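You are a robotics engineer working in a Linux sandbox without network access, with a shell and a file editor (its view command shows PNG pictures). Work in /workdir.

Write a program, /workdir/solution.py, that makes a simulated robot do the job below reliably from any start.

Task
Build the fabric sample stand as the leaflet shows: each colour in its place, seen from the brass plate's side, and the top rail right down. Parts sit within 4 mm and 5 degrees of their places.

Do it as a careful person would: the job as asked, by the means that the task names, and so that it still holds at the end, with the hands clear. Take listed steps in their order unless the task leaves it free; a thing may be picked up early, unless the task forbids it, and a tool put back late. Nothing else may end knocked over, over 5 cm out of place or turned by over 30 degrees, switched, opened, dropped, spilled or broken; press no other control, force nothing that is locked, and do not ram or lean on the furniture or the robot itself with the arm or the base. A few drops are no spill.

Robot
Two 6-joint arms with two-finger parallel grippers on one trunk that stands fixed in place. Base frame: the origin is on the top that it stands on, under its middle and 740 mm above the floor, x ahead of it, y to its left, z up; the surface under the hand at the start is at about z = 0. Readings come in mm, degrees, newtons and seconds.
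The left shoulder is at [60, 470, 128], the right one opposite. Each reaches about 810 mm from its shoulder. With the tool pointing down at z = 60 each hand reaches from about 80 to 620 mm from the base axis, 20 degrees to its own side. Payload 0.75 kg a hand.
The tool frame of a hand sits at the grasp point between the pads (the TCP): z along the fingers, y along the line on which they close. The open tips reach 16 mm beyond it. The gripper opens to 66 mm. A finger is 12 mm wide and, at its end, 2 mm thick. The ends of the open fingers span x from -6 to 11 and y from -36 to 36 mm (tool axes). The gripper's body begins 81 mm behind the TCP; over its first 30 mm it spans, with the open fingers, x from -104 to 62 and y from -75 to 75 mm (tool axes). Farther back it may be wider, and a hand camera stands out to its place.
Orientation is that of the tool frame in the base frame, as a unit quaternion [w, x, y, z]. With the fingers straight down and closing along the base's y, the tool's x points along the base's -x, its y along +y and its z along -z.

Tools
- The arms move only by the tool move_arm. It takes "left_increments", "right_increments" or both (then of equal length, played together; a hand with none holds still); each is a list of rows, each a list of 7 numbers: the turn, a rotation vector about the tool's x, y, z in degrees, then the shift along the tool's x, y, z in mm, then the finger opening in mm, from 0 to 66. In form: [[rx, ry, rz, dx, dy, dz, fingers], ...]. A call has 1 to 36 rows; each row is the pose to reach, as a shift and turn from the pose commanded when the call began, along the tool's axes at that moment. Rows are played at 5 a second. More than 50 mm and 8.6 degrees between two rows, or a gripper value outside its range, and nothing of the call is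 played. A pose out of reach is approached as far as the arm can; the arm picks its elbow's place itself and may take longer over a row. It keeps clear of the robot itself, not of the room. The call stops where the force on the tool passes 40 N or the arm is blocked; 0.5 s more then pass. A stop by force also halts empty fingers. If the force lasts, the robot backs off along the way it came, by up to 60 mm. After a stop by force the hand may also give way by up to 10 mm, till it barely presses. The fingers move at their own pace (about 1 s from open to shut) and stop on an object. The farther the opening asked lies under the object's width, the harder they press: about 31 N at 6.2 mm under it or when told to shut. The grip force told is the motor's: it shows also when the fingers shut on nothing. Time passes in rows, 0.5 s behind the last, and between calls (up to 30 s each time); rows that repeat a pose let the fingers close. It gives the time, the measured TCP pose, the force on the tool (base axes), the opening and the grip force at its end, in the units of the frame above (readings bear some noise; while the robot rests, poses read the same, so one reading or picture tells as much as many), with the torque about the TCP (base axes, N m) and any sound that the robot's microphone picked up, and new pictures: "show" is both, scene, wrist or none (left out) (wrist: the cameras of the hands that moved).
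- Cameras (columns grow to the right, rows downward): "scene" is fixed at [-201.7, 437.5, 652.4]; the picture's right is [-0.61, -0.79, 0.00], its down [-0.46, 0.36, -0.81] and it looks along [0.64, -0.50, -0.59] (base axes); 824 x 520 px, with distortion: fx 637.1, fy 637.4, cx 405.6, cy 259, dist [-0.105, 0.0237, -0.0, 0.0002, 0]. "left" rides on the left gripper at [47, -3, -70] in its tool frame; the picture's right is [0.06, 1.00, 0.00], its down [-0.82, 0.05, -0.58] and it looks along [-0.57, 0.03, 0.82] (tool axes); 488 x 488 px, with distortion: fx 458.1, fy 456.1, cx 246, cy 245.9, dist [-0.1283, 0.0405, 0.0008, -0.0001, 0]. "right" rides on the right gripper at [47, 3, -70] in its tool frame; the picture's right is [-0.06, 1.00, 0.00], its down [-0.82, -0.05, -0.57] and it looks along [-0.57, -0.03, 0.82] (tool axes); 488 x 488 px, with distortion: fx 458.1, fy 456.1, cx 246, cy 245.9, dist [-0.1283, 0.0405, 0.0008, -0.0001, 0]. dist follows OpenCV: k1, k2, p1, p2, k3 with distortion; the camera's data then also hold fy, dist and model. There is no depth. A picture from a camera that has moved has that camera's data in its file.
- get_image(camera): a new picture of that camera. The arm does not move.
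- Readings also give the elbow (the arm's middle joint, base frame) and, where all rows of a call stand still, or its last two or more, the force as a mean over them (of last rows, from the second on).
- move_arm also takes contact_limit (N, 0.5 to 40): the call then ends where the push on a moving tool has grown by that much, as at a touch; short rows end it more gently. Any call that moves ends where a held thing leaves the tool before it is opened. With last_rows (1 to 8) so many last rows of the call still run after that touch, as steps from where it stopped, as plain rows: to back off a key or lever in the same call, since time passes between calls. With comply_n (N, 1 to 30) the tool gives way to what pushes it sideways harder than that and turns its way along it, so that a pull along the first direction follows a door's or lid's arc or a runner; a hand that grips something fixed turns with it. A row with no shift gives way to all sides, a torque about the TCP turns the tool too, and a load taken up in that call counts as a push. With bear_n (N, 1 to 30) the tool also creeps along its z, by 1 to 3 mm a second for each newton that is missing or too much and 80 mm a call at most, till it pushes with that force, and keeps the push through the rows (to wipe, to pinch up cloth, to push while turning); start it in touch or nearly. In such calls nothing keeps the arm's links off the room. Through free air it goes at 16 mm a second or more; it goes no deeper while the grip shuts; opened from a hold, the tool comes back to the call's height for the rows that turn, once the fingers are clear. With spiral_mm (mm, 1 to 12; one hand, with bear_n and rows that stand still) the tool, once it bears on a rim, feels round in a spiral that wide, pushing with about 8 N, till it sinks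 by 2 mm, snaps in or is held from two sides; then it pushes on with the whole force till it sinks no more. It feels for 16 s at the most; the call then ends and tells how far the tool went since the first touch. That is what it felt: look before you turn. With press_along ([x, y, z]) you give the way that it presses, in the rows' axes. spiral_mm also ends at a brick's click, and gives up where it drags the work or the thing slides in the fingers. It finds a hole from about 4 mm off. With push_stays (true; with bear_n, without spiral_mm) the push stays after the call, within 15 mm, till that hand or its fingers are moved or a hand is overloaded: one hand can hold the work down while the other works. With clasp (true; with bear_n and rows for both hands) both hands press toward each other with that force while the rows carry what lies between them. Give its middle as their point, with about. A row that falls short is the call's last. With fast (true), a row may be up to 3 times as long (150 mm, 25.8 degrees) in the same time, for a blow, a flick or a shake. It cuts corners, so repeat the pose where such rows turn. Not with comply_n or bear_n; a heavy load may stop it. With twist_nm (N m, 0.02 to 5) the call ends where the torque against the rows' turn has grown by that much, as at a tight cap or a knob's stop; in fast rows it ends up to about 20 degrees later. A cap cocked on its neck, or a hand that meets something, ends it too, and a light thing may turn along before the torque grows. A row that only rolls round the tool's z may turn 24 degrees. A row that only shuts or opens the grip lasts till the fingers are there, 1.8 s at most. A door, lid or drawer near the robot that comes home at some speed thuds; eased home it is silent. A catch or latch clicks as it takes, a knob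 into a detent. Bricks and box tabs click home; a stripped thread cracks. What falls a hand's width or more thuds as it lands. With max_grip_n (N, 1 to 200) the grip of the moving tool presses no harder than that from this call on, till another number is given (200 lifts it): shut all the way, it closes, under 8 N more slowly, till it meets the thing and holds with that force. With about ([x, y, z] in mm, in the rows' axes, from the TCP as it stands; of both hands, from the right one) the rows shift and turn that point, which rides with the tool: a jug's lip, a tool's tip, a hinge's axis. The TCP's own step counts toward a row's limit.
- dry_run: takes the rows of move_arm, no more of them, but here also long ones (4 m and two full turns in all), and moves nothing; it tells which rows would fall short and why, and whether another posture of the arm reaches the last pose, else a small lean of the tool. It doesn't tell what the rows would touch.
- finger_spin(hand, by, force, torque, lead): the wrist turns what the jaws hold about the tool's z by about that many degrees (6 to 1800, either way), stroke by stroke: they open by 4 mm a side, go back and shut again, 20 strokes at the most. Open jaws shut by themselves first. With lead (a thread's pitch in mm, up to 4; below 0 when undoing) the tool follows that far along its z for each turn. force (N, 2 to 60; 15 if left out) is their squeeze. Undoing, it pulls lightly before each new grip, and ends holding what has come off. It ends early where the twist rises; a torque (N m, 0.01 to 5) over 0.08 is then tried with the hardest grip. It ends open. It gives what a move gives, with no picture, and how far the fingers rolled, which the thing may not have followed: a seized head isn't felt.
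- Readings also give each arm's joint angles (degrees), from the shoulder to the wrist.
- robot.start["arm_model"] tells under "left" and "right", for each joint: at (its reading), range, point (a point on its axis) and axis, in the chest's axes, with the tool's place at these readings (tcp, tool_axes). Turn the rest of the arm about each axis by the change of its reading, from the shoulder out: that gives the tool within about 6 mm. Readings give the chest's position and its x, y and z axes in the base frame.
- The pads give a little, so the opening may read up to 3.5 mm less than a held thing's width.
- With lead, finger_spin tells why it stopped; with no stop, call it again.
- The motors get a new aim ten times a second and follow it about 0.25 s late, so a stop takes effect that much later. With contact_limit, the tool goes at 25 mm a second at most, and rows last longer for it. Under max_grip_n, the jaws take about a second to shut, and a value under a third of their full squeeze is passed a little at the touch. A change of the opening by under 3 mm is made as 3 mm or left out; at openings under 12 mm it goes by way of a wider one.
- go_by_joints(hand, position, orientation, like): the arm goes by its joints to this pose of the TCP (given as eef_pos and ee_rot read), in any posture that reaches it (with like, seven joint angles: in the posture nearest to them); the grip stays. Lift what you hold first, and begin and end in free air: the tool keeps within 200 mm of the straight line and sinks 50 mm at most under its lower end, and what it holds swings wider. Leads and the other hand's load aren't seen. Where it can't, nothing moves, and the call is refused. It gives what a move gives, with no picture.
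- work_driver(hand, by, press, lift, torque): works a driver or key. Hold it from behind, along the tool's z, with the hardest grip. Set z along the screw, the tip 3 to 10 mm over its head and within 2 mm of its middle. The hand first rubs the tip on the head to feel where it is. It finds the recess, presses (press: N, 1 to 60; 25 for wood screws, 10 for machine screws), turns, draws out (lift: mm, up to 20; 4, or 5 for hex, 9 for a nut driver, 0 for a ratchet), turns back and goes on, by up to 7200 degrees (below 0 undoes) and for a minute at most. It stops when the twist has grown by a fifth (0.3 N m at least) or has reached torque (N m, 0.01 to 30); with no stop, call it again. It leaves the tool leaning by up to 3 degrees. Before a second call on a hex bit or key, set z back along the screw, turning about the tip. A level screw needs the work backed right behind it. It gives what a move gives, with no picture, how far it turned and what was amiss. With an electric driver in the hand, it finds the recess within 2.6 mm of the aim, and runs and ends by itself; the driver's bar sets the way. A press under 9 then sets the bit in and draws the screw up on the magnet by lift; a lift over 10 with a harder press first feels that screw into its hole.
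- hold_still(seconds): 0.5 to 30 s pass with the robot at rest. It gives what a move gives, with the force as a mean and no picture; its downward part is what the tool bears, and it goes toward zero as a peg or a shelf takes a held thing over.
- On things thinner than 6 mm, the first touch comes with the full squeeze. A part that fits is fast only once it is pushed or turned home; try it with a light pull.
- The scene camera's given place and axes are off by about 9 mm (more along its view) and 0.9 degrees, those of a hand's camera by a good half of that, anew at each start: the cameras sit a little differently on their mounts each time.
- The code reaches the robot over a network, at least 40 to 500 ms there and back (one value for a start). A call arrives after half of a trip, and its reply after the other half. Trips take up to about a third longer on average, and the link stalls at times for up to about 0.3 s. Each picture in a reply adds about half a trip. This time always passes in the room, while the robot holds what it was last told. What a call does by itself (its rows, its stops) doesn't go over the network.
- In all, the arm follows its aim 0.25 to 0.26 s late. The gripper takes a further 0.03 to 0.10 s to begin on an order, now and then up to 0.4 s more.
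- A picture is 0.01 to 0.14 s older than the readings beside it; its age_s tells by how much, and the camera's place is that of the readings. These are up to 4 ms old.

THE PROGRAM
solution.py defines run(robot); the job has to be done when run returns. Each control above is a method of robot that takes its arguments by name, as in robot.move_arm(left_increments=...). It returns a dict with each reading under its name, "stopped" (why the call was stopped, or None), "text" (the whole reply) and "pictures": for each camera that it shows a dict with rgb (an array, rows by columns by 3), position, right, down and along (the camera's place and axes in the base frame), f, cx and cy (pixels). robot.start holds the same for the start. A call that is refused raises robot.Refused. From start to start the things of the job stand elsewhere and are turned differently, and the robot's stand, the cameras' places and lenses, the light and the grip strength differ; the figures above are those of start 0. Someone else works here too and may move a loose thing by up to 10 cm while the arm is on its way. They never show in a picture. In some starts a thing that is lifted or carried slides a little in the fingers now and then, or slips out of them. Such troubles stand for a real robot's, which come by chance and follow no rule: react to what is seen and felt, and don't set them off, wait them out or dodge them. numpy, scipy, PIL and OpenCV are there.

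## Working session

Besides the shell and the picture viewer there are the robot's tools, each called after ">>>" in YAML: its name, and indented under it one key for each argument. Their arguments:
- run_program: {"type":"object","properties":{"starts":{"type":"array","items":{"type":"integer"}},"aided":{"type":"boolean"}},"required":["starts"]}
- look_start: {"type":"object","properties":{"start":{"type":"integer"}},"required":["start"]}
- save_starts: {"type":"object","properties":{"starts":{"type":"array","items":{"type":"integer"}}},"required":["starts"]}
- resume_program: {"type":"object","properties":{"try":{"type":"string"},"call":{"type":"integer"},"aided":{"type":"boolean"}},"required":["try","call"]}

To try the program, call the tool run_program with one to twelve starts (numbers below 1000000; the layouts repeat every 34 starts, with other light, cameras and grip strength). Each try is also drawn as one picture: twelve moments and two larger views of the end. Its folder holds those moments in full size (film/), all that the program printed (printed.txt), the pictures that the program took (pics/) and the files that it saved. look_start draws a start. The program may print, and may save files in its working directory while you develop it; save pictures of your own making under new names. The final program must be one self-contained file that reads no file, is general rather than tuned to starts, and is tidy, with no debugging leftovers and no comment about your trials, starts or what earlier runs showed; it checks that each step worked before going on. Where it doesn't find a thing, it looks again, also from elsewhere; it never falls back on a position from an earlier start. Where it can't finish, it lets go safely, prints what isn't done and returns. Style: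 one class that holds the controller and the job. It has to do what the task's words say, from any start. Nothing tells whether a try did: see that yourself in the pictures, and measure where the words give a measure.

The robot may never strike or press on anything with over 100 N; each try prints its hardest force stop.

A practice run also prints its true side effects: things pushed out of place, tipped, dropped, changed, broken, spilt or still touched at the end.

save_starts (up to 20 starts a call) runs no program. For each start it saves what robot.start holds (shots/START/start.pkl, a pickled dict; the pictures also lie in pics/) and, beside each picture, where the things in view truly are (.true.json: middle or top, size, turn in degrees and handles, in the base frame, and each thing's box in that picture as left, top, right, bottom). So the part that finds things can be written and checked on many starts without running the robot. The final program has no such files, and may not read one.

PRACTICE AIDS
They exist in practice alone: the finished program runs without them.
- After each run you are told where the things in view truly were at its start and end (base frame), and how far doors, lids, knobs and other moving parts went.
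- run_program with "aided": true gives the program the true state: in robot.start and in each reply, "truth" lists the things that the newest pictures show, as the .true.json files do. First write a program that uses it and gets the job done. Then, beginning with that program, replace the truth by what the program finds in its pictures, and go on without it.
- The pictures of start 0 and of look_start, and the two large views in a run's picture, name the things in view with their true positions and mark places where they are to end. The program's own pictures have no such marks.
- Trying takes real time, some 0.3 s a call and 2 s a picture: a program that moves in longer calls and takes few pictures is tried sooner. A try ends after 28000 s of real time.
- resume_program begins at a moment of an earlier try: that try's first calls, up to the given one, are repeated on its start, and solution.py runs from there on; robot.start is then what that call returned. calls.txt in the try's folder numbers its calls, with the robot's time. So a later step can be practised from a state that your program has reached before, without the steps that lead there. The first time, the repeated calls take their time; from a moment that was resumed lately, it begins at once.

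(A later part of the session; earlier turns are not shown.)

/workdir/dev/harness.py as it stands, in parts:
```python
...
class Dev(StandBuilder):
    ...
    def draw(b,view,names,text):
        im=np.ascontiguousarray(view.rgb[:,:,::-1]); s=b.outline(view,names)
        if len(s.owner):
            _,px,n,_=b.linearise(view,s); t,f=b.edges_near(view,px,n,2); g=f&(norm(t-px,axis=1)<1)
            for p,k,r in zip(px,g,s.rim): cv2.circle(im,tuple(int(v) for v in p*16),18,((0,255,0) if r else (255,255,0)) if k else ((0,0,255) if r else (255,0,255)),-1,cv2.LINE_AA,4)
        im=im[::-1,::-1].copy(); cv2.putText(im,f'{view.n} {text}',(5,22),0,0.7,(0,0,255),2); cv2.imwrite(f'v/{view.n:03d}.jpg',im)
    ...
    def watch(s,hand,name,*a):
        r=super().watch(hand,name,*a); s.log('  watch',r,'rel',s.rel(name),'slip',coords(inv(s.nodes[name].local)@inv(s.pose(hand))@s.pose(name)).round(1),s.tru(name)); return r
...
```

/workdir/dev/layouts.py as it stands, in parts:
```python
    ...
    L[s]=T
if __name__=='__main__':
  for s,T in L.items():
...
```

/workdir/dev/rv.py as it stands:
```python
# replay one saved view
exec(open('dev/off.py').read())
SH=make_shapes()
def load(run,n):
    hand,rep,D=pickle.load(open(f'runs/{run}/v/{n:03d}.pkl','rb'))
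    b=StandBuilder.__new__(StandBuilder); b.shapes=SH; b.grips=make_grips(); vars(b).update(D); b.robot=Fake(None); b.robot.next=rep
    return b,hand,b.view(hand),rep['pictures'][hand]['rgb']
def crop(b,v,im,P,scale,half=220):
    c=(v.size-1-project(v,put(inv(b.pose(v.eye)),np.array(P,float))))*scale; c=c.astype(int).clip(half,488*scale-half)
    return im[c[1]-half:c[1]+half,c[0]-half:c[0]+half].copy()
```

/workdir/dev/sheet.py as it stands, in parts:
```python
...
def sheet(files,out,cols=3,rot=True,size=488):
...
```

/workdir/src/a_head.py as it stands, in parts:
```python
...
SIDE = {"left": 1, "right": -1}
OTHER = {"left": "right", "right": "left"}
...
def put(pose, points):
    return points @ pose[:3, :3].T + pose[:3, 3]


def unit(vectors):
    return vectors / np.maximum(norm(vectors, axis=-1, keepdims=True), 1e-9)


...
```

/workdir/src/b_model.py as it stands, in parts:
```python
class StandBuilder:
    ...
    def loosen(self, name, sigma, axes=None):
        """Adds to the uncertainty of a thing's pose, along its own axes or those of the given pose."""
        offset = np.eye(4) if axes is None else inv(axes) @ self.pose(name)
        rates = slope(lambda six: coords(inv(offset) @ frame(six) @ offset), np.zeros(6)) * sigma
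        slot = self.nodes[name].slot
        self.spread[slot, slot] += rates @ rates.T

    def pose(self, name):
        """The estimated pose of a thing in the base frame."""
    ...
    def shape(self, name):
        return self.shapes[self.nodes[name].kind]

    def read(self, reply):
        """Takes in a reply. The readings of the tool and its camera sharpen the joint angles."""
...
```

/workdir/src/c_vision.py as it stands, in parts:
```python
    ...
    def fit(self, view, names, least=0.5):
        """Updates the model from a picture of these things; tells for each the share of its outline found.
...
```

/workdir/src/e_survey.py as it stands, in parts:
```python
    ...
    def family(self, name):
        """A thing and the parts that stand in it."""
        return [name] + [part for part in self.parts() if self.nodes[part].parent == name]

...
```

```bash
cd /workdir; for s in 5 7; do echo == $s; sed -n '/STEPS/,$p' runs/018_start$s/out.txt | cut -c1-230 | head -75; done
```

```text
== 5
[46 t144 c18] STEPS [('the yellow tile', 'right tile 1'), ('the teal tile', 'left tile 2'), ('the red tile', 'left tile 0'), ('the black tile', 'right tile 3'), ('the blue tile', 'left tile 3'), ('the white tile', 'right tile 2'),
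[46 t144 c20] PLAN post 4 left lean 60 [0.  0.5] to [ 337. -187.   12.   -0.    0.    0.] fall 0.0
[48 t155 c21] fit 20 l {'post rack': 0.38, 'post 0': 0.83, 'post 1': 0.7, 'post 2': 0.77, 'post 3': 0.75, 'post 4': 0.96} [-1.2  3.2 -1.7  0.4 -0.1  0.7]
[50 t158 c21]   trim 0 [ 0.   0.3 -1.2] [0.2 0.2 0.1]
[51 t160 c21]   trim 0 [-0.   0.5 -0.2] [ 0.  -0.1 -0.2]
[53 t165 c21] TAKE post 4 True 20.8 [-0.   0.2  1.1  0.   0.   0. ]
[57 t184 c22] fit 21 r {'base': 0.55} [-0.4  1.2  0.5  0.1  0.1  0.1]
[57 t184 c22] fit 21 r {'post 4': 0.92} [ 0.5 -4.8 -1.1 -0.4 -0.   0.8]
[57 t184 c22]   watch True rel [-2.4 -2.1 37.6  0.4  0.6  0.7] slip [ 0.3 -4.8 -1.  -0.4 -0.1  0.6] est [ 334.9 -188.9  122.4] [0.3 0.7 0.8] true ([336.0, -188.0, 120.0], -91.0, 1)
[58 t185 c22] fit 22 l {'post 4': 0.65} [-0.4  0.5  2.2  0.2 -0.4  0.2]
[59 t187 c22]   slid [-1.1 -0.6 26.   0.1  0.2 -0.2] [17.0, -27.4, -1.6] 20.8
[64 t195 c22]   trim 5 [-0.5  0.1 -1.1 -0.3  0.1 -1.1] [-0.   0.1 -0.4]
[65 t196 c23] fit 23 r {'base': 0.59} [ 0.1  0.3  0.2 -0.   0.   0. ]
[65 t196 c23] fit 23 r {'post 4': 0.88} [-0.3 -0.3 -0.3 -0.   0.1  0.2]
[65 t196 c23]   watch True rel [-0.8 -0.2 25.8 -0.1  0.1 -0.1] slip [ 0.3 -4.4  0.6 -0.4 -0.4  1. ] est [ 335.9 -186.   110.6] [-0.1  0.2  0. ] true ([337.0, -185.0, 108.0], -92.0, 0)
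[66 t197 c23]   trim 1 [ 0.5  0.6 -0.8  0.6  0.6 -0.8] [-0.  -0.1 -0.3]
[67 t200 c23]   slid [ 0.5 -5.5 23.7 -1.3  0.   0.6] [8.1, -9.5, 10.6] 20.8
[68 t203 c23]   slid [-0.7 -0.4 43.7 -0.1  0.   0.1] [-0.7, -0.1, -8.0] 20.8
[70 t209 c23] fit 24 r {'base': 0.7} [ 0.7 -0.9 -0.6 -0.1  0.  -0.1]
[70 t209 c23] fit 24 r {'post 4': 0.98} [ 1.3  4.   0.4  1.8 -0.4  1.3]
[70 t209 c23]   watch True rel [ 1.6  2.8 49.   1.3 -0.5  1.4] slip [ 1.4 -0.4  0.9  1.4 -0.8  2.3] est [ 337.6 -184.8  133.7] [ 1.2 -0.4  1.5] true ([338.0, -184.0, 132.0], -91.0, 2)
[71 t210 c23] fit 25 l {'post 4': 0.76} [-0.7  0.1  0.1 -0.2  0.1 -0.1]
[72 t213 c23]   slid [-1.  -0.1 25.2  0.1  0.5  0.2] [2.6, -5.0, 5.5] 20.8
[77 t220 c23]   trim 5 [-0.8  1.5 -2.9 -0.8  1.5 -2.8] [0.6 0.1 0. ]
[78 t221 c23] fit 26 r {'base': 0.65} [ 0.2 -0.   0.1 -0.  -0.  -0. ]
[78 t221 c24] fit 26 r {'post 4': 0.98} [-0.1 -1.   0.3 -0.2  0.1  0.1]
[78 t221 c24]   watch True rel [-0.9  0.5 24.4  0.4  0.2  0.1] slip [ 0.7 -1.3  1.1  1.  -0.6  2.3] est [ 336.  -185.8  109.2] [0.3 0.3 0.2] true ([337.0, -184.0, 107.0], -92.0, 1)
[83 t230 c24]   trim 5 [ 2.7  1.  -0.7  2.6  1.  -0.6] [ 0.2 -0.3  0.2]
[84 t232 c24]   slid [ 2.1 -3.5 24.5 -0.8 -0.4 -0. ] [4.6, -4.5, 8.8] 20.8
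[85 t235 c24]   slid [-1.4 -0.5 41.2 -0.1 -0.1  0.1] [2.3, -4.2, -7.9] 20.8
[88 t244 c24] fit 27 r {'base': 0.56} [-0.4  1.2  0.2  0.1  0.1  0. ]
[88 t244 c24] fit 27 r {'post 4': 0.69} [-0.1  3.8 -0.4  1.4  0.1 -0.6]
[88 t244 c24]   watch True rel [-2.1  2.7 49.5  1.  -0.  -0.5] slip [ 0.5  2.5  0.8  2.4 -0.5  1.7] est [ 334.5 -184.5  134.2] [ 0.9  0.1 -0.4] true ([335.0, -184.0, 132.0], -92.0, 1)
[89 t246 c24] fit 28 l {'post 4': 0.7} [-0.1  0.7  0.1 -0.  -0.1  0. ]
[90 t248 c24]   slid [ 0.5 -2.1 30.6 -0.4 -0.1 -0. ] [1.6, -2.7, 5.3] 20.8
[92 t251 c24]   trim 2 [ 0.3  0.4 -1.5  0.4  0.4 -1.5] [ 0.2  0.  -0.2]
[93 t251 c24] fit 29 r {'base': 0.56} [-0.2  0.4  0.   0.   0.   0. ]
[93 t251 c24] fit 29 r {'post 4': 0.67} [-0.3 -0.6 -0.2 -0.1  0.1 -0.2]
[93 t251 c24]   watch True rel [ 0.1 -0.2 24.9  0.   0.1 -0.2] slip [ 0.3  2.2  0.6  2.2 -0.5  1.5] est [ 336.8 -186.   109.6] [-0.1  0.3 -0.1] true ([338.0, -186.0, 108.0], -91.0, 0)
[93 t251 c24]   trim 0 [ 0.1 -0.1 -2.1  0.2 -0.1 -2.1] [ 0.   0.1 -0.2]
[94 t253 c24]   slid [ 0.5 -5.2 23.9 -1.3  0.3  0.4] [8.0, -10.6, 7.9] 20.8
[95 t256 c24]   slid [-1.4  0.6 38.8  0.2  0.2  0.1] [1.0, -1.4, -9.0] 20.8
[97 t262 c25] fit 30 r {'base': 0.58} [0.1 0.3 0.1 0.  0.  0. ]
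[97 t262 c25] fit 30 r {'post 4': 0.93} [ 0.8  3.   0.4  1.6 -0.2  1. ]
[97 t262 c25]   watch True rel [-0.7  2.6 44.1  1.5 -0.2  1. ] slip [ 0.9  5.2  1.1  3.8 -0.7  2.5] est [ 335.7 -185.1  128.8] [ 1.4 -0.   1.2] true ([336.0, -185.0, 127.0], -91.0, 2)
[98 t263 c25] fit 31 l {'post 4': 0.74} [-0.1  0.2  0.2 -0.1 -0.  -0. ]
[99 t266 c25]   slid [ 0.1 -0.4 30.3  0.1 -0.   0.1] [1.9, -3.5, 5.0] 20.8
[100 t267 c25]   trim 1 [ 0.1 -0.1  0.8  0.  -0.1  0.8] [0.1 0.1 0.2]
[101 t268 c25] fit 32 r {'base': 0.6} [ 0.   0.1  0.1 -0.  -0.   0. ]
[101 t268 c25] fit 32 r {'post 4': 0.96} [-0.1 -0.6 -0.1 -0.1  0.1 -0.1]
[101 t268 c25]   watch True rel [-0.1 -0.6 27.2  0.   0.1  0.1] slip [ 0.8  4.8  1.2  3.6 -0.7  2.4] est [ 336.7 -186.4  112. ] [-0.1  0.3  0.3] true ([337.0, -185.0, 110.0], -92.0, 1)
[101 t268 c25]   trim 0 [ 0.  -0.5  0.2 -0.  -0.5  0.2] [0.  0.1 0.1]
[102 t270 c25]   slid [ 0.3 -4.2 23.9 -1.1  0.3  0.3] [8.9, -13.7, 9.1] 20.8
[103 t273 c25]   slid [-2.2  0.8 38.3  0.2  0.4 -0. ] [0.5, -1.5, -9.0] 20.8
[105 t279 c25] fit 33 r {'base': 0.75} [ 0.6 -0.6 -0.5 -0.1 -0.  -0.1]
[105 t279 c25] fit 33 r {'post 4': 0.9} [ 1.5  4.1  0.3  1.7 -0.5  0.3]
[105 t279 c25]   watch True rel [ 0.1  4.3 43.2  1.7 -0.4  0.2] slip [ 2.1  8.9  1.8  5.3 -1.2  2.7] est [ 336.2 -183.7  128. ] [ 1.6 -0.3  0.4] true ([336.0, -183.0, 126.0], -92.0, 2)
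[106 t280 c26] fit 34 l {'post 4': 0.74} [-0.8 -0.5  0.1 -0.2  0.2  0.1]
[107 t283 c26]   slid [ 0.1 -0.4 27.   0.1 -0.1 -0.2] [2.5, -3.9, 5.2] 20.8
[107 t283 c26]   trim 0 [ 0.1 -0.4  0.   0.2 -0.4  0.1] [ 0.1 -0.1 -0.2]
[108 t284 c26] fit 35 r {'base': 0.72} [ 0.1 -0.1 -0.1 -0.  -0.  -0. ]
[108 t284 c26] fit 35 r {'post 4': 0.94} [ 0.  -1.  -0.2 -0.2  0.1  0. ]
[108 t284 c26]   watch True rel [ 0.  -1.2 26.5 -0.1 -0.  -0. ] slip [ 1.3  7.4  1.6  4.9 -1.   2.8] est [ 336.6 -186.9  111.3] [-0.2  0.1  0.1] true ([337.0, -186.0, 109.0], -92.0, 1)
[113 t291 c26]   trim 5 [-0.3  0.8 -1.3 -0.3  0.8 -1.2] [ 0.3  0.4 -0.1]
[114 t293 c26]   slid [ 0.3 -4.6 23.8 -1.1  0.1  0.2] [6.7, -8.8, 9.0] 20.8
[115 t296 c26]   slid [-1.1  0.5 39.1  0.2  0.1  0.2] [3.8, -6.5, -7.2] 20.8
[118 t306 c26] fit 36 r {'base': 0.58} [-0.5  1.   0.4  0.1  0.   0.1]
[118 t306 c26] fit 36 r {'post 4': 0.85} [-1.3  4.3 -0.1  2.   0.6 -0.9]
[118 t306 c26]   watch True rel [-2.1  3.6 45.4  1.7  0.3 -0.8] slip [-0.2 11.7  1.9  6.9 -0.3  2. ] est [ 334.9 -184.4  130.1] [ 1.6  0.5 -0.6] true ([335.0, -184.0, 128.0], -92.0, 2)
[119 t307 c26] fit 37 l {'post 4': 0.72} [ 0.3  0.7  0.2 -0.  -0.2  0. ]
[120 t309 c26]   slid [ 0.3 -0.1 28.  -0.1  0.1  0.2] [2.5, -3.6, 5.4] 20.8
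[120 t309 c26]   trim 0 [ 0.4 -0.1  1.   0.4 -0.1  1. ] [-0.1  0.1  0.2]
[121 t310 c26] fit 38 r {'base': 0.61} [ 0.1  0.1  0.   0.   0.  -0. ]
[121 t310 c26] fit 38 r {'post 4': 0.83} [-0.2 -0.5  0.  -0.1  0.1 -0. ]
[121 t310 c26]   watch True rel [ 0.1 -0.6 27.6 -0.2  0.1  0.2] slip [ 0.  11.7  2.   6.8 -0.4  2. ] est [ 336.8 -186.2  112.4] [-0.3  0.3  0.4] true ([338.0, -186.0, 110.0], -91.0, 0)
== 7
[50 t177 c25] STEPS [('the yellow tile', 'right tile 1'), ('the teal tile', 'left tile 2'), ('the red tile', 'left tile 0'), ('the black tile', 'right tile 3'), ('the blue tile', 'left tile 3'), ('the white tile', 'right tile 2'),
[50 t177 c27] PLAN post 4 left lean 60 [0.  0.5] to [ 341. -185.   12.   -0.    0.    1.] fall 0.0
[52 t188 c27] fit 22 l {'post rack': 0.5, 'post 0': 0.38, 'post 1': 0.38, 'post 2': 0.67, 'post 3': 0.73, 'post 4': 0.86} [-1.5  2.8 -1.7  0.3 -0.   0.4]
[54 t192 c27]   trim 0 [0.7 0.9 0.3] [-0.  -0.   0.1]
[56 t196 c27]   trim 1 [ 0.2 -0.1 -1.3] [-0. -0.  0.]
[58 t201 c27] TAKE post 4 True 20.7 [ 0.   0.4  1.7 -0.  -0.  -0. ]
[62 t223 c29] fit 23 r {'base': 0.74} [-2.2  1.8 -1.   0.   0.1  0.2]
[62 t223 c29] fit 23 r {'post 4': 0.88} [-1.9 -6.5 -1.3 -2.3  0.8  0.8]
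[62 t223 c29]   watch True rel [-2.3 -7.7 43.  -2.1  0.8  0.6] slip [-0.8 -6.5 -1.4 -2.3  0.3  0.6] est [ 339.9 -189.8  127.5] [-2.1  0.9  1.2] true ([337.0, -191.0, 125.0], -90.0, 1)
[63 t224 c30] fit 24 l {'post 4': 0.76} [ 0.5  2.  -1.   0.4 -0.7  0.1]
[64 t227 c30]   slid [-0.7 -0.1 25.6  0.2 -0.2 -0.2] [-4.4, 8.0, 1.3] 20.7
[64 t227 c30]   trim 0 [-0.6 -0.1 -1.4 -0.6 -0.1 -1.4] [ 0.2 -0.2 -0.2]
[65 t228 c30] fit 25 r {'base': 0.71} [-0.1  0.4 -0.4 -0.1  0.   0. ]
[65 t228 c30] fit 25 r {'post 4': 0.88} [-0.4 -0.7 -0.1 -0.2  0.1  0.2]
[65 t228 c30]   watch True rel [-1.  -0.8 25.2  0.  -0.   0. ] slip [-0.2 -5.9 -2.7 -2.1 -0.1  0.9] est [ 340.  -185.5  109.8] [0.  0.1 0.6] true ([337.0, -187.0, 107.0], -91.0, 1)
[68 t233 c30]   trim 3 [-0.5 -0.5  0.5 -0.6 -0.5  0.3] [-0.4  0.   0.1]
[69 t236 c30]   slid [ 1.  -1.6 24.8 -0.8  0.1  0.1] [-3.8, 5.3, 6.4] 20.7
[70 t239 c30]   slid [-0.6  1.2 37.2  0.2  0.2 -0. ] [-12.0, 21.1, -5.4] 20.7
[72 t245 c30] fit 26 r {'base': 0.82} [-0.3 -0.3 -1.7 -0.2  0.  -0. ]
[72 t245 c30] fit 26 r {'post 4': 0.98} [ 1.2 -0.3  0.1 -0.4 -0.4  1. ]
[72 t245 c30]   watch True rel [ 0.   0.4 38.4 -0.2 -0.2  0.8] slip [ 0.9 -6.1 -2.5 -2.5 -0.5  1.8] est [ 340.8 -183.7  123. ] [-0.2 -0.1  1.4] true ([337.0, -185.0, 120.0], -91.0, 2)
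[73 t247 c30] fit 27 l {'post 4': 0.94} [ 0.7  1.3 -0.2  0.2 -0.3 -0.1]
[74 t249 c30]   slid [-1.5  0.3 28.5 -0.1  0.2 -0.1] [-2.0, 1.6, 3.4] 20.7
[76 t252 c30]   trim 2 [ 0.1 -0.4 -0.5  0.1 -0.4 -0.5] [-0.1 -0.  -0.1]
[77 t254 c31] fit 28 r {'base': 0.77} [ 0.2  0.1 -0.2 -0.  -0.  -0. ]
[77 t254 c31] fit 28 r {'post 4': 0.93} [-0.1 -0.3 -0.1 -0.1  0.   0. ]
[77 t254 c31]   watch True rel [ 0.1 -0.9 27.3 -0.2 -0.  -0. ] slip [ 1.4 -5.2 -3.  -2.3 -0.8  1.8] est [ 341.1 -184.9  111.9] [-0.3  0.1  0.6] true ([337.0, -187.0, 110.0], -92.0, 1)
[78 t255 c31]   trim 1 [ 0.7 -0.6  0.8  0.7 -0.6  0.8] [-0.2 -0.2 -0. ]
[79 t258 c31]   slid [ 1.2 -5.3 24.4 -1.2 -0.2  0.2] [4.6, -8.0, 8.9] 20.7
[80 t261 c31]   slid [-0.5 -0.4 40.5  0.1 -0.1 -0.2] [-2.6, 4.1, -7.4] 20.7
[82 t270 c31] fit 29 r {'base': 0.6} [-2.   1.7 -1.1  0.   0.2  0.2]
[82 t270 c31] fit 29 r {'post 4': 0.62} [-1.2  4.8  0.3  2.6  0.6 -0.9]
[82 t270 c31]   watch True rel [-1.4  3.3 46.3  2.2  0.2 -1.1] slip [ 0.1 -0.3 -2.9  0.3 -0.2  0.9] est [ 339.9 -183.8  130.8] [ 2.2  0.4 -0.5] true ([337.0, -186.0, 128.0], -92.0, 3)
[83 t272 c31] fit 30 l {'post 4': 0.84} [ 0.6  0.6  0.3  0.1 -0.3  0. ]
[84 t274 c31]   slid [ 1.7  0.  24.9  0.3  0.2  0.3] [17.8, -28.3, -0.3] 20.7
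[86 t277 c31]   trim 2 [ 0.2 -0.5 -0.6  0.2 -0.5 -0.5] [0.2 0.1 0.1]
[87 t278 c31] fit 31 r {'base': 0.64} [-0.1  0.5 -0.3 -0.   0.   0. ]
[87 t278 c31] fit 31 r {'post 4': 0.0} [ 0. -0. -0.  0. -0. -0.]
[87 t278 c31] fit 31 r {'post 4': 0.0} [ 0. -0. -0.  0. -0. -0.]
[87 t278 c31]   watch False rel [ 0.  -0.4 26.8  0.2  0.1  0.1] slip [ 0.7  0.1 -2.7  0.4 -0.5  0.9] est [ 341.  -184.9  111.4] [0.1 0.3 0.7] true ([338.0, -187.0, 109.0], -91.0, 1)
[89 t285 c32] fit 32 r {'base': 0.74} [-0.5  0.6 -0.6 -0.1  0.1  0.1]
[89 t285 c32] fit 32 r {'post 4': 0.94} [-0.6 -2.   0.3 -0.8  0.3  0.7]
[89 t285 c32]   watch True rel [-1.6 -2.4 28.6 -0.7  0.3  0.6] slip [ 0.2 -2.  -2.4 -0.5 -0.3  1.6] est [ 339.7 -185.6  113.1] [-0.7  0.5  1.2] true ([337.0, -187.0, 111.0], -91.0, 1)
[90 t286 c32] fit 33 l {'post 4': 0.81} [ 0.6  0.7 -0.3  0.2 -0.2 -0. ]
[91 t288 c32]   slid [-1.6 -0.1 26.5  0.2  0.3 -0.1] [-13.9, 20.9, -2.7] 20.7
[92 t290 c32]   trim 1 [ 0.7 -0.4 -0.6  0.7 -0.4 -0.5] [ 0.3 -0.1 -0. ]
[93 t291 c32] fit 34 r {'base': 0.7} [-0.1  0.3 -0.1 -0.   0.   0. ]
[93 t291 c32] fit 34 r {'post 4': 0.9} [-0.1 -0.1  0.   0.   0.1  0.1]
[93 t291 c32]   watch True rel [ 1.  -0.6 26.3  0.3 -0.1  0. ] slip [ 0.7 -1.5 -2.7 -0.3 -0.4  1.6] est [ 341.7 -185.   110.8] [0.3 0.1 0.7] true ([339.0, -187.0, 108.0], -91.0, 2)
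[98 t301 c32]   trim 5 [0.6 0.3 0.6 0.7 0.3 0.7] [ 0.   0.1 -0.2]
[99 t303 c32]   slid [ 0.6 -3.6 24.8 -0.9 -0.1  0.1] [-10.5, 17.5, 2.7] 20.7
[100 t306 c32]   slid [-0.8  0.8 41.2  0.2 -0.  -0. ] [-1.3, 4.3, -8.7] 20.7
[102 t313 c32] fit 35 r {'base': 0.73} [ 0.2 -0.3 -0.7 -0.1 -0.1 -0.1]
[102 t313 c32] fit 35 r {'post 4': 0.91} [ 0.6  1.2 -0.1  0.3 -0.1  0.3]
[102 t313 c32]   watch True rel [-0.4  0.8 45.5  0.3 -0.4  0.2] slip [ 1.2 -0.3 -2.8  0.1 -0.6  1.9] est [ 339.9 -183.6  130. ] [ 0.2 -0.2  0.8] true ([337.0, -185.0, 128.0], -91.0, 2)
[103 t314 c32] fit 36 l {'post 4': 0.9} [ 0.3  0.6 -0.   0.1 -0.2  0. ]
[104 t317 c32]   slid [ 0.7 -2.3 31.7 -0.5 -0.2 -0.1] [2.2, -4.8, 5.7] 20.7
[107 t322 c33]   trim 3 [-0.6  0.5 -2.4 -0.6  0.5 -2.2] [0.4 0.3 0. ]
[108 t323 c33] fit 37 r {'base': 0.77} [-0.2 -0.1 -0.4 -0.   0.  -0. ]
[108 t323 c33] fit 37 r {'post 4': 0.93} [-0.1 -0.8  0.2 -0.2  0.1 -0. ]
[108 t323 c33]   watch True rel [-0.8 -0.3 24.7  0.3  0.4  0. ] slip [ 1.3 -0.4 -2.7  0.  -0.7  1.9] est [ 340.2 -184.6  109.2] [0.2 0.5 0.7] true ([337.0, -186.0, 107.0], -92.0, 2)
[110 t326 c33]   trim 2 [ 0.1 -0.2 -0.5  0.  -0.2 -0.5] [0.1 0.4 0.1]
[111 t329 c33]   slid [ 1.  -2.3 24.7 -0.8 -0.2  0.2] [15.8, -23.7, 2.2] 20.7
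[112 t331 c33]   slid [-2.4  0.  41.2  0.1 -0.2 -0.5] [-1.5, 2.9, -8.0] 20.7
[114 t340 c33] fit 38 r {'base': 0.66} [-0.8  1.  -0.5  0.   0.1  0.1]
[114 t340 c33] fit 38 r {'post 4': 0.88} [-1.1  1.7  0.6  1.   0.5 -0.8]
[114 t340 c33]   watch True rel [-3.   0.7 47.7  0.6  0.  -1.3] slip [ 0.2  1.3 -2.2  1.  -0.2  1.2] est [ 337.7 -184.1  132.2] [ 0.6  0.2 -0.7] true ([335.0, -186.0, 129.0], -92.0, 2)
[115 t342 c33] fit 39 l {'post 4': 0.85} [ 0.8  0.6 -0.4  0.2 -0.4  0.1]
[116 t344 c33]   slid [-0.9 -1.8 30.5 -0.3 -0.2 -0.3] [15.8, -24.9, -0.1] 20.7
[120 t351 c33]   trim 4 [ 0.2 -0.3  0.2  0.3 -0.3  0.1] [-0.2 -0.2 -0.3]
[121 t352 c33] fit 40 r {'base': 0.69} [-0.   0.2 -0.3 -0.   0.  -0. ]
[121 t352 c33] fit 40 r {'post 4': 0.68} [-0.1 -0.4  0.1 -0.1  0.  -0.1]
[121 t352 c33]   watch True rel [ 0.  -0.6 27.4 -0.3 -0.1 -0.4] slip [ 0.9  1.5 -2.6  1.2 -0.6  1.2] est [ 340.5 -184.1  111.9] [-0.3  0.1  0.2] true ([338.0, -186.0, 109.0], -91.0, 1)
[121 t352 c33]   trim 0 [ 0.  -0.6  0.5  0.2 -0.6  0.4] [-0.3 -0.1 -0.4]
[122 t356 c34]   slid [-0.3 -4.3 24.8 -1.1 -0.   0.3] [4.4, -5.1, 7.8] 20.7
```

```bash
cd /workdir; for s in 1 2 4 6 8 9; do echo == $s; grep -E "STOP|RECOVER|NO |HEARD|False" runs/018_start$s/out.txt | cut -c1-200; grep -E "PLAN|LEAVE|watch" runs/018_start$s/out.txt | awk '/PLAN/{n=0;p=$0} /watch/{n++} /LEAVE/{if(n>2)print n, p}' | cut -c1-150; done
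```

```text
== 1
4 [52 t176 c32] PLAN post 4 left lean 35 [-0.8  0. ] to [336. -29.  12.  -0.   0.   0.] fall 0.0
4 [138 t391 c47] PLAN post 3 right lean 15 [-0. -1.] to [ 334. -165.   12.   -0.   -0.    0.] fall 0.0
10 [178 t480 c51] PLAN post 2 left lean 45 [0.  0.7] to [334. -96.  12.  -0.  -0.   0.] fall 0.0
== 2
[277 t693 c53]   watch False rel [ -0.6  -0.9 129.   -0.   -0.2  -0.1] slip [ 0.2  0.2  0.2  0.4 -0.4 -0.3] est [335.5 -14.3 191.1] [-0.3 -0.   0.4] true ([334.0, -17.0, 190.0], -90.0, 0)
4 [50 t166 c27] PLAN post 4 left lean 60 [0.  0.5] to [ 338. -184.   12.   -0.    0.    0.] fall 0.0
10 [86 t256 c32] PLAN post 3 left lean 45 [0.  0.7] to [ 337. -116.   12.   -0.    0.    0.] fall 0.0
4 [259 t641 c52] PLAN left tile 2 left lean 20 [0.  0.9] to [336. -14.  34.  -0.   0.   0.] fall 68.0
== 4
[185 t466 c41] LEAVE post 3 False [-0.9  0.  41.8  0.1  0.2  0.1] est [ 338.  -169.5  126.4] [ 0.1  0.4 -0.2] true ([336.0, -167.0, 125.0], -91.0, 1)
[185 t466 c41] RECOVER post 3
[185 t466 c41] RECOVERED post 3 False
[185 t466 c41] INSTALL post 3 False
12 [106 t296 c35] PLAN post 3 left lean 60 [0.  0.5] to [ 339. -169.   12.   -0.    0.   -0.] fall 0.0
== 6
[131 t346 c37]   watch False rel [-0.5  0.3 28.5  0.  -0.   0.2] slip [ 1.9 -0.3 -3.8  0.4 -0.8  1.2] est [ 338.3 -114.5  113.5] [-0.1  0.1  0.8] true ([334.0, -118.0, 113.0], -91.0, 0)
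10 [85 t248 c33] PLAN post 3 left lean 45 [0.  0.7] to [ 339. -115.   12.   -0.    0.    1.] fall 0.0
== 8
[202 t567 c49]   watch False rel [ -0.6  -0.2 127.4  -0.2  -0.1  -0.1] slip [-0.  -0.2  0.5  0.3 -0.1 -0.6] est [332.6 -23.6 188.9] [-0.3  0.  -1. ] true ([335.0, -16.0, 188.0], -90.0, 1)
4 [187 t520 c47] PLAN left tile 2 left lean 30 [0.  0.9] to [333. -24.  33.  -0.   0.  -1.] fall 72.0
4 [254 t709 c57] PLAN left tile 3 left lean 10 [0. 1.] to [334.  44.  90.  -0.   0.  -1.] fall 3.0
== 9
4 [77 t224 c31] PLAN post 3 left lean 45 [0.  0.7] to [ 335. -120.   12.   -0.    0.   -1.] fall 0.0
8 [113 t301 c35] PLAN post 2 left lean 35 [0.  0.8] to [336. -52.  12.  -0.   0.  -1.] fall 0.0
4 [428 t1040 c76] PLAN rail right lean 10 [-0. -1.] to [336. -51. 148.  -0.   0.  -1.] fall 0.0
```

```bash
cd /workdir; cat > dev/t9.py <<'E'
exec(open('dev/rv.py').read())
ims=[]
for run,n,name in [('018_start5',23,'post 4'),('018_start5',32,'post 4'),('018_start7',25,'post 4'),('018_start7',28,'post 4')]:
    b,h,v,rgb=load(run,n); b.watch(OTHER[h],name,v,0.5)
    ims.append(draw(b,v,['base',name],(255*(rgb/255.)**0.7).astype(np.uint8),2,f'{run} {n}'))
sheet(ims,'dev/a.png',2,800)
E
python3 dev/t9.py
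```

```text
(no output)
```

View /workdir/dev/a.png

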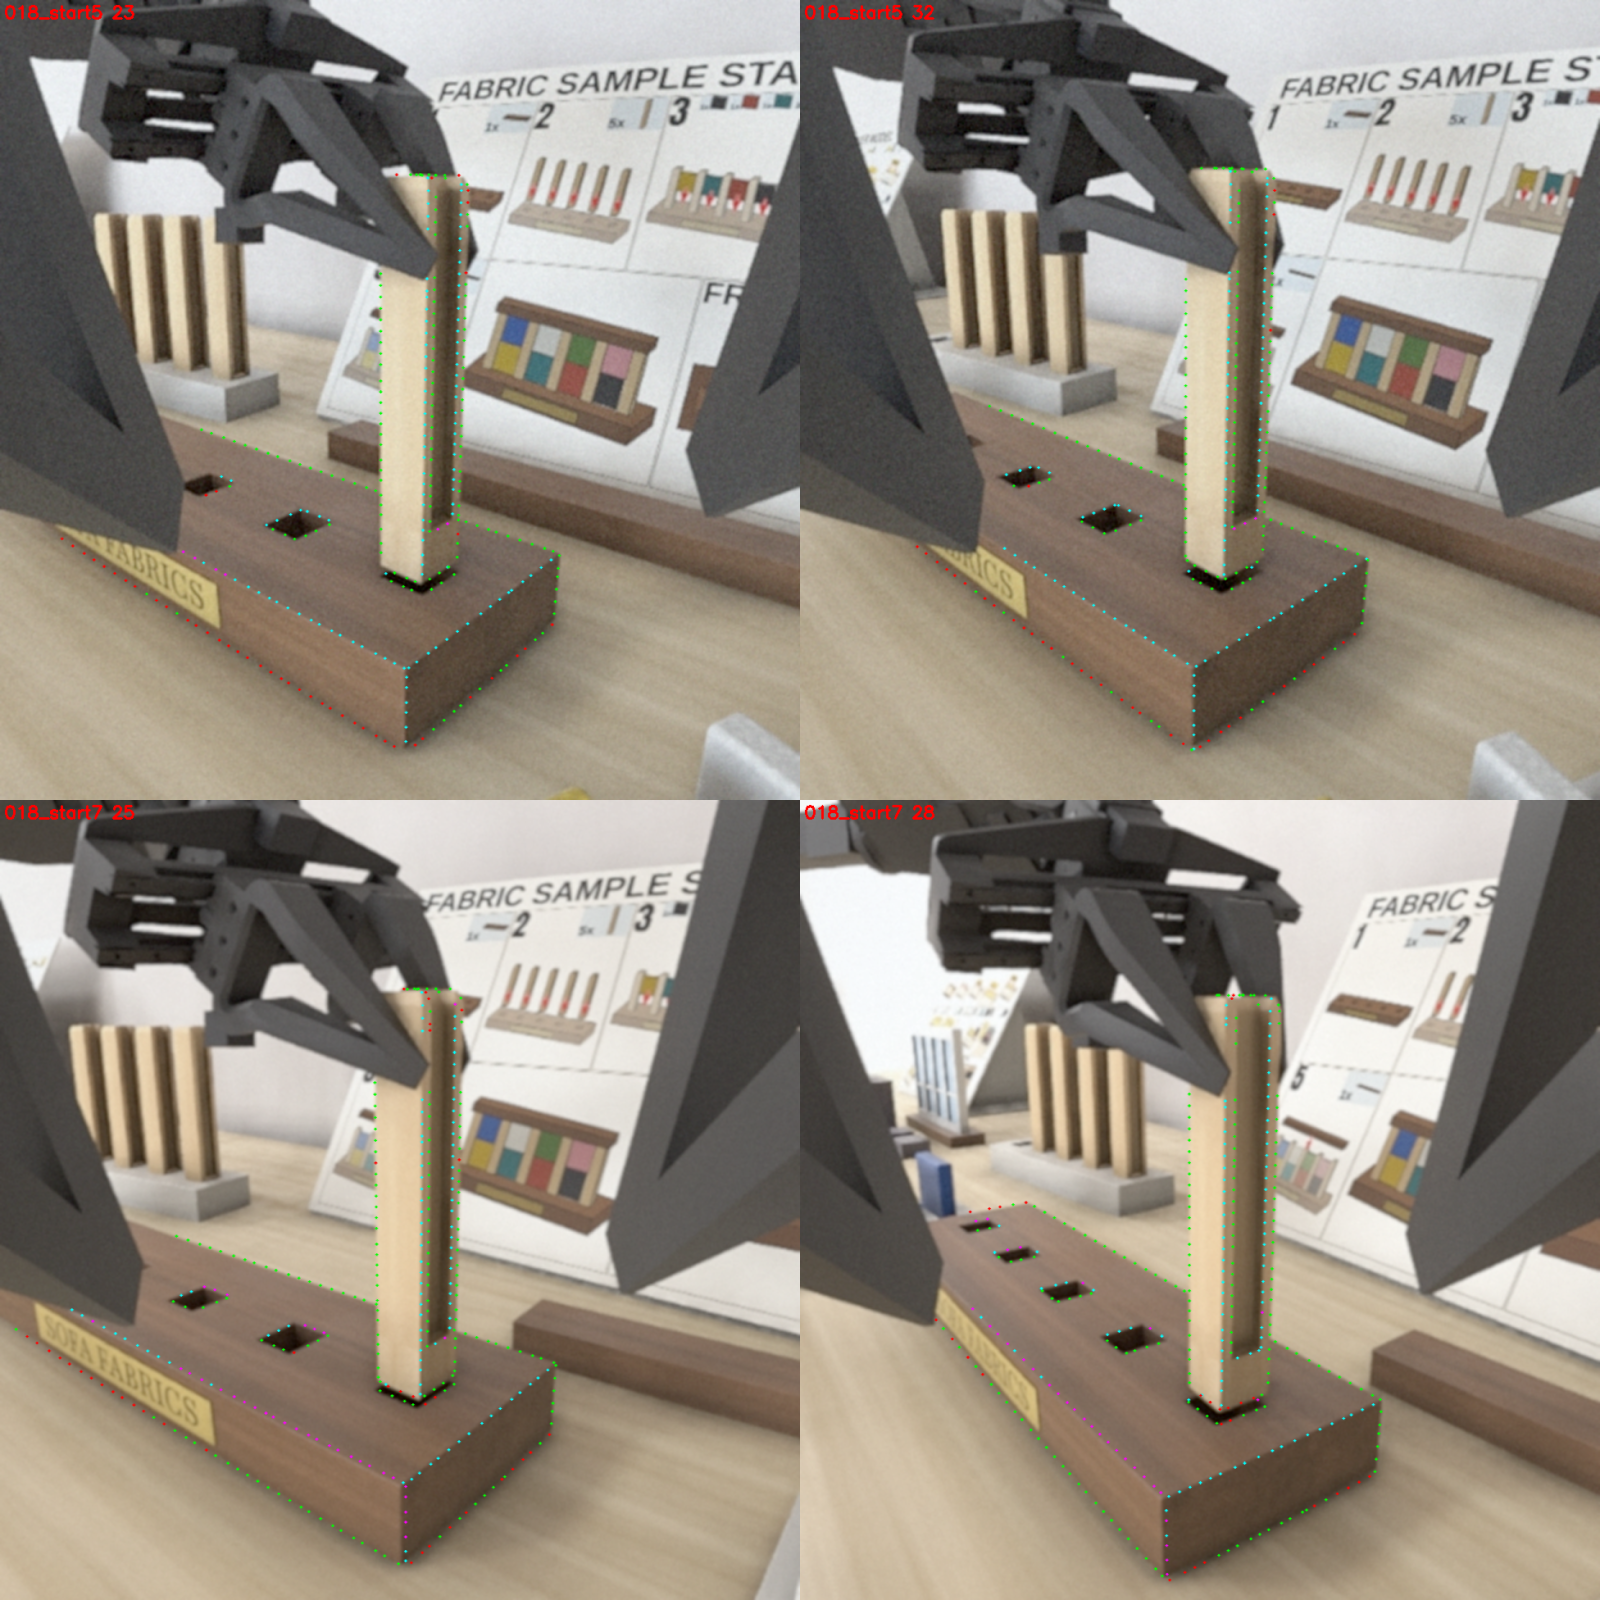

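```bash
cd /workdir; cat > dev/t10.py <<'E'
# single-view free fits of held post against base, compared with the truth
exec(open('dev/rv.py').read())
import re,os
def cases(kind='post'):
    for f in sorted(glob.glob('runs/018_*/out.txt')):
        run=f.split('/')[1]; L=open(f).read().split('\n'); base=None
        for i,l in enumerate(L):
            if 'watch True' in l:
                m=re.search(r"fit (\d+) (\w) \{'([^']*)'",L[i-1]); t=re.search(r"true \(\[(.*)\], (\S+), (\d+)\)",l)
                if m and t and kind in m[3]: yield run,int(m[1]),m[3],np.array(eval(t[1])),float(t[2])
def base_true(run):
    for f in sorted(glob.glob(f'runs/{run}/v/00*.pkl')):
        for t in pickle.load(open(f,'rb'))[1].get('truth',[]):
            if t['name']=='sample stand base': return np.array(t['centre'])*(1,1,0)
if __name__=='__main__':
  BT={}; out=[]
  for run,n,name,true,yaw in list(cases(sys.argv[1]))[::int(sys.argv[2])]:
    if run not in BT: BT[run]=base_true(run)
    b,h,v,rgb=load(run,n); o=OTHER[h]; b.watch(o,name,v,0.5)
    c=lambda: put(inv(b.pose('base'))@b.pose(name),(b.shape(name).low+b.shape(name).high)/2)-(true-BT[run])
    e0=c(); b.loosen(h,(3,3,3,1,1,1)); b.loosen(name,(4,4,4,2,2,2))
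    for _ in range(2): s=b.fit(v,b.family('base'))['base'],b.fit(v,[name])[name]
    e1=c(); sight=unit(put(inv(b.pose('base')),b.pose(name)[:3,3])+(0,0,60)-put(inv(b.pose('base')),b.pose(v.eye)[:3,3]))
    out.append(np.r_[e0,e0@sight,e1,e1@sight,s,SIDE[h]])
    if len(sys.argv)>3: print(run,n,name,h,out[-1])
  out=np.array(out)
  for sd in(1,-1):
    o=out[out[:,-1]==sd]; print(len(o),'mean',o.mean(0),'\n   sd  ',o.std(0))
E
time python3 dev/t10.py post 2 v
```

```text
018_start1 24 post 4 right [-1.   -1.4   2.14 -2.21  0.25 -0.91  1.94 -0.94  0.67  0.82 -1.  ]
018_start1 27 post 4 right [ 0.06 -0.03  2.15 -0.55  3.05  3.75  0.32  4.57  0.69  0.84 -1.  ]
018_start1 32 post 4 left [-1.85  0.6   1.57 -2.09 -2.74  1.93  1.62 -3.62  0.82  1.    1.  ]
018_start1 37 post 3 right [-1.19 -0.9   1.86 -1.89 -2.72 -2.35  2.95 -4.17  0.69  0.99 -1.  ]
018_start1 42 post 3 left [-1.46  0.19  1.46 -1.65 -1.8  -0.16  3.52 -2.39  0.79  0.86  1.  ]
018_start1 45 post 3 left [-1.    0.14  1.06 -0.97 -0.34 -0.71  1.4  -0.02  0.74  0.93  1.  ]
018_start1 50 post 2 right [ 0.5  -0.49  1.31 -0.25  0.43 -0.71  1.28 -0.42  0.75  0.84 -1.  ]
018_start1 53 post 2 right [-0.04  0.33  0.96 -0.03  1.39  2.18  0.86  2.24  0.57  0.81 -1.  ]
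018_start1 56 post 2 right [ 1.04 -0.18  0.84  0.61  2.23 -0.15  0.72  1.71  0.75  0.77 -1.  ]
018_start1 59 post 2 right [ 0.46  0.27  1.27  0.18  1.4   0.9   1.2   1.27  0.75  0.98 -1.  ]
018_start1 62 post 2 right [-0.31 -0.45  0.68 -0.7   0.61  0.71  1.28  0.56  0.43  0.94 -1.  ]
018_start1 67 post 1 right [-0.39 -1.27  2.01 -1.64  2.34  1.17  1.26  2.08  0.74  0.79 -1.  ]
018_start1 72 post 0 right [-0.32 -0.16  1.85 -0.73  1.17  1.15  2.17  1.15  0.73  0.96 -1.  ]
018_start2 23 post 4 right [-0.94 -0.01  1.97 -1.26  1.65  0.93  0.97  1.56  0.79  0.92 -1.  ]
018_start2 26 post 4 right [-1.29  0.16  1.86 -1.13 -2.82 -2.08  3.27 -4.12  0.79  0.88 -1.  ]
018_start2 31 post 3 right [-1.48  0.26  2.41 -1.62  0.72  1.02  1.73  0.69  0.8   0.98 -1.  ]
018_start2 34 post 3 right [-1.59  0.36  1.08 -0.95 -1.56  0.45  0.82 -0.8   0.61  0.94 -1.  ]
018_start2 37 post 3 right [-1.66 -0.13  1.93 -2.01 -0.74 -0.11  1.95 -1.2   0.91  0.83 -1.  ]
018_start2 40 post 3 right [-1.26  0.29  0.94 -0.95 -0.88  0.51  0.76 -0.49  0.6   0.96 -1.  ]
018_start2 43 post 3 right [-1.37  0.27  1.6  -0.91 -0.86  1.45  1.85  0.25  0.78  0.93 -1.  ]
018_start2 48 post 2 right [-0.34 -0.48  2.32 -1.13  0.93  0.03  1.49  0.36  0.74  0.97 -1.  ]
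018_start2 53 post 1 right [ 0.27 -0.78  2.45 -0.88  1.9   0.22  1.77  1.14  0.76  0.96 -1.  ]
018_start2 58 post 0 right [-0.43 -0.27  2.34 -0.96 -1.86 -0.41  2.41 -2.06  0.61  0.92 -1.  ]
018_start4 23 post 4 right [-0.85  0.3   2.55 -1.08 -1.14  0.3   2.55 -1.31  0.7   0.95 -1.  ]
018_start4 28 post 4 left [-1.92  0.67 14.14 -6.35 -2.16  0.7   1.21 -2.35  0.78  1.    1.  ]
018_start4 33 post 3 right [-1.22  0.04  1.82 -1.35  1.48  1.02  1.    1.49  0.78  0.95 -1.  ]
018_start4 36 post 3 right [-1.2  -0.14  1.91 -1.31 -0.94  0.43  1.78 -0.69  0.77  0.93 -1.  ]
018_start4 39 post 3 right [-2.1   0.16  1.93 -2.3   0.28  0.33  1.37  0.    0.83  0.87 -1.  ]
018_start4 42 post 3 right [-1.88  0.3   2.32 -1.73 -1.91  0.37  2.43 -1.73  0.62  0.98 -1.  ]
018_start4 45 post 3 right [-0.81 -0.22  2.28 -1.21 -1.88 -1.94  2.12 -3.12  0.89  1.   -1.  ]
018_start4 48 post 3 right [-1.85 -0.84  2.51 -2.6   1.53  0.14  1.7   0.92  0.81  0.94 -1.  ]
018_start5 21 post 4 right [-2.09 -0.17  2.63 -2.43 -4.8  -2.84  4.92 -6.7   0.77  0.93 -1.  ]
018_start5 24 post 4 right [-2.53 -1.51  1.98 -3.14 -0.99  0.34  2.51 -0.93  0.7   0.96 -1.  ]
018_start5 27 post 4 right [-2.98 -1.17  2.62 -3.73 -5.43 -2.8   5.37 -7.23  0.78  0.65 -1.  ]
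018_start5 30 post 4 right [-2.43 -0.67  2.1  -2.69 -2.53 -1.29  3.74 -3.59  0.77  0.95 -1.  ]
018_start5 33 post 4 right [-2.01 -1.76  2.2  -3.05 -0.86 -0.27  2.43 -1.3   0.73  0.91 -1.  ]
018_start5 36 post 4 right [-2.29 -0.86  2.43 -2.94  1.39  0.52  0.74  1.24  0.74  0.88 -1.  ]
018_start6 24 post 4 right [ 0.33  0.66  1.52  0.25 -3.04 -2.43  4.42 -4.89  0.77  0.95 -1.  ]
018_start6 29 post 3 right [-0.04 -0.82  2.   -1.04  1.56  0.29  1.16  1.06  0.84  0.96 -1.  ]
018_start6 32 post 3 right [-1.02  0.29  0.49 -0.51  0.23  1.77  0.81  1.29  0.63  0.86 -1.  ]
018_start6 35 post 3 right [ 0.12  0.24  1.29 -0.14  0.77  0.36  1.01  0.55  0.93  0.6  -1.  ]
018_start6 40 post 3 right [ 0.18  0.09  0.27  0.09  0.98  0.74  0.19  1.11  0.83  0.95 -1.  ]
018_start6 43 post 3 right [-0.03  0.34  1.31 -0.16  0.56  1.63  1.44  1.12  0.73  0.9  -1.  ]
018_start6 48 post 2 right [ 0.03 -0.03  1.35 -0.44  0.71  0.32  1.35  0.27  0.86  0.89 -1.  ]
018_start6 53 post 1 right [ 0.44 -0.49  1.62 -0.47  0.28 -0.64  1.26 -0.57  0.77  0.97 -1.  ]
018_start6 58 post 0 right [ 0.07 -0.13  1.62 -0.53  0.01  0.06  1.56 -0.42  0.76  0.98 -1.  ]
018_start7 25 post 4 right [-3.09  0.19  3.19 -3.23  0.69  0.29  1.63  0.15  0.57  0.93 -1.  ]
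018_start7 28 post 4 right [-1.96  0.39  2.33 -1.61 -1.57 -0.96  2.88 -2.58  0.75  0.95 -1.  ]
018_start7 32 post 4 right [-3.27 -0.57  2.59 -3.45 -3.58 -2.45  3.75 -5.25  0.77  0.92 -1.  ]
018_start7 35 post 4 right [-2.98 -0.84  2.53 -2.89 -1.43 -0.36  2.92 -1.8   0.73  0.93 -1.  ]
018_start7 38 post 4 right [-2.94 -0.07  3.57 -3.43  1.46  0.18  2.17  0.78  0.73  0.95 -1.  ]
018_start8 23 post 4 right [-0.23 -0.68  1.82 -1.06  1.31  0.42  1.07  0.96  0.85  0.97 -1.  ]
018_start8 28 post 3 right [ 0.39 -0.85  0.58 -0.36  1.72  0.03  0.31  1.24  0.81  0.99 -1.  ]
018_start8 33 post 2 right [ 0.22 -0.31  0.75 -0.21 -1.15 -1.36  0.47 -1.81  0.81  0.95 -1.  ]
018_start8 38 post 1 right [ 0.39 -0.54  1.45 -0.38  1.48  0.26  1.23  0.99  0.85  0.98 -1.  ]
018_start8 43 post 0 right [ 0.78  0.2   1.36  0.38  1.01  0.48  1.22  0.76  0.88  0.96 -1.  ]
018_start9 23 post 4 right [-0.07  0.24  1.8  -0.36  0.66  0.82  0.45  0.87  0.72  0.98 -1.  ]
018_start9 28 post 3 right [-1.61 -0.02  3.09 -2.08  1.11  1.09  2.    0.94  0.83  0.95 -1.  ]
018_start9 31 post 3 right [-1.44  0.38  1.63 -0.95 -1.25  0.78  1.97 -0.62  0.8   0.98 -1.  ]
018_start9 36 post 2 right [-1.54  0.36 11.28 -4.29 -1.36  0.45  1.86 -1.3   0.66  0.99 -1.  ]
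018_start9 39 post 2 right [-1.88 -0.04  1.64 -1.55 -1.13  0.99  1.72 -0.34  0.75  0.95 -1.  ]
018_start9 42 post 2 right [-1.17 -0.44  2.19 -1.77  0.95  0.03  1.7   0.42  0.85  0.79 -1.  ]
018_start9 45 post 2 right [-0.71  0.03  1.35 -0.84  1.31  1.21  1.2   1.41  0.88  0.95 -1.  ]
018_start9 50 post 1 right [-1.17 -0.15  1.5  -1.35 -1.01  0.16  1.24 -0.98  0.64  1.   -1.  ]
018_start9 55 post 0 right [-1.02  0.05  1.31 -1.06 -0.99  0.25  1.29 -0.92  0.65  0.97 -1.  ]
4 mean [-1.56  0.4   4.56 -2.77 -1.76  0.44  1.94 -2.09  0.78  0.95  1.  ] 
   sd   [0.37 0.24 5.54 2.11 0.89 1.   0.93 1.3  0.03 0.06 0.  ]
61 mean [-0.96 -0.22  1.98 -1.34 -0.15  0.11  1.77 -0.44  0.75  0.92 -1.  ] 
   sd   [1.08 0.53 1.37 1.11 1.75 1.21 1.06 2.17 0.09 0.08 0.  ]
real	0m35.530s
user	1m9.199s
sys	0m0.471s
```

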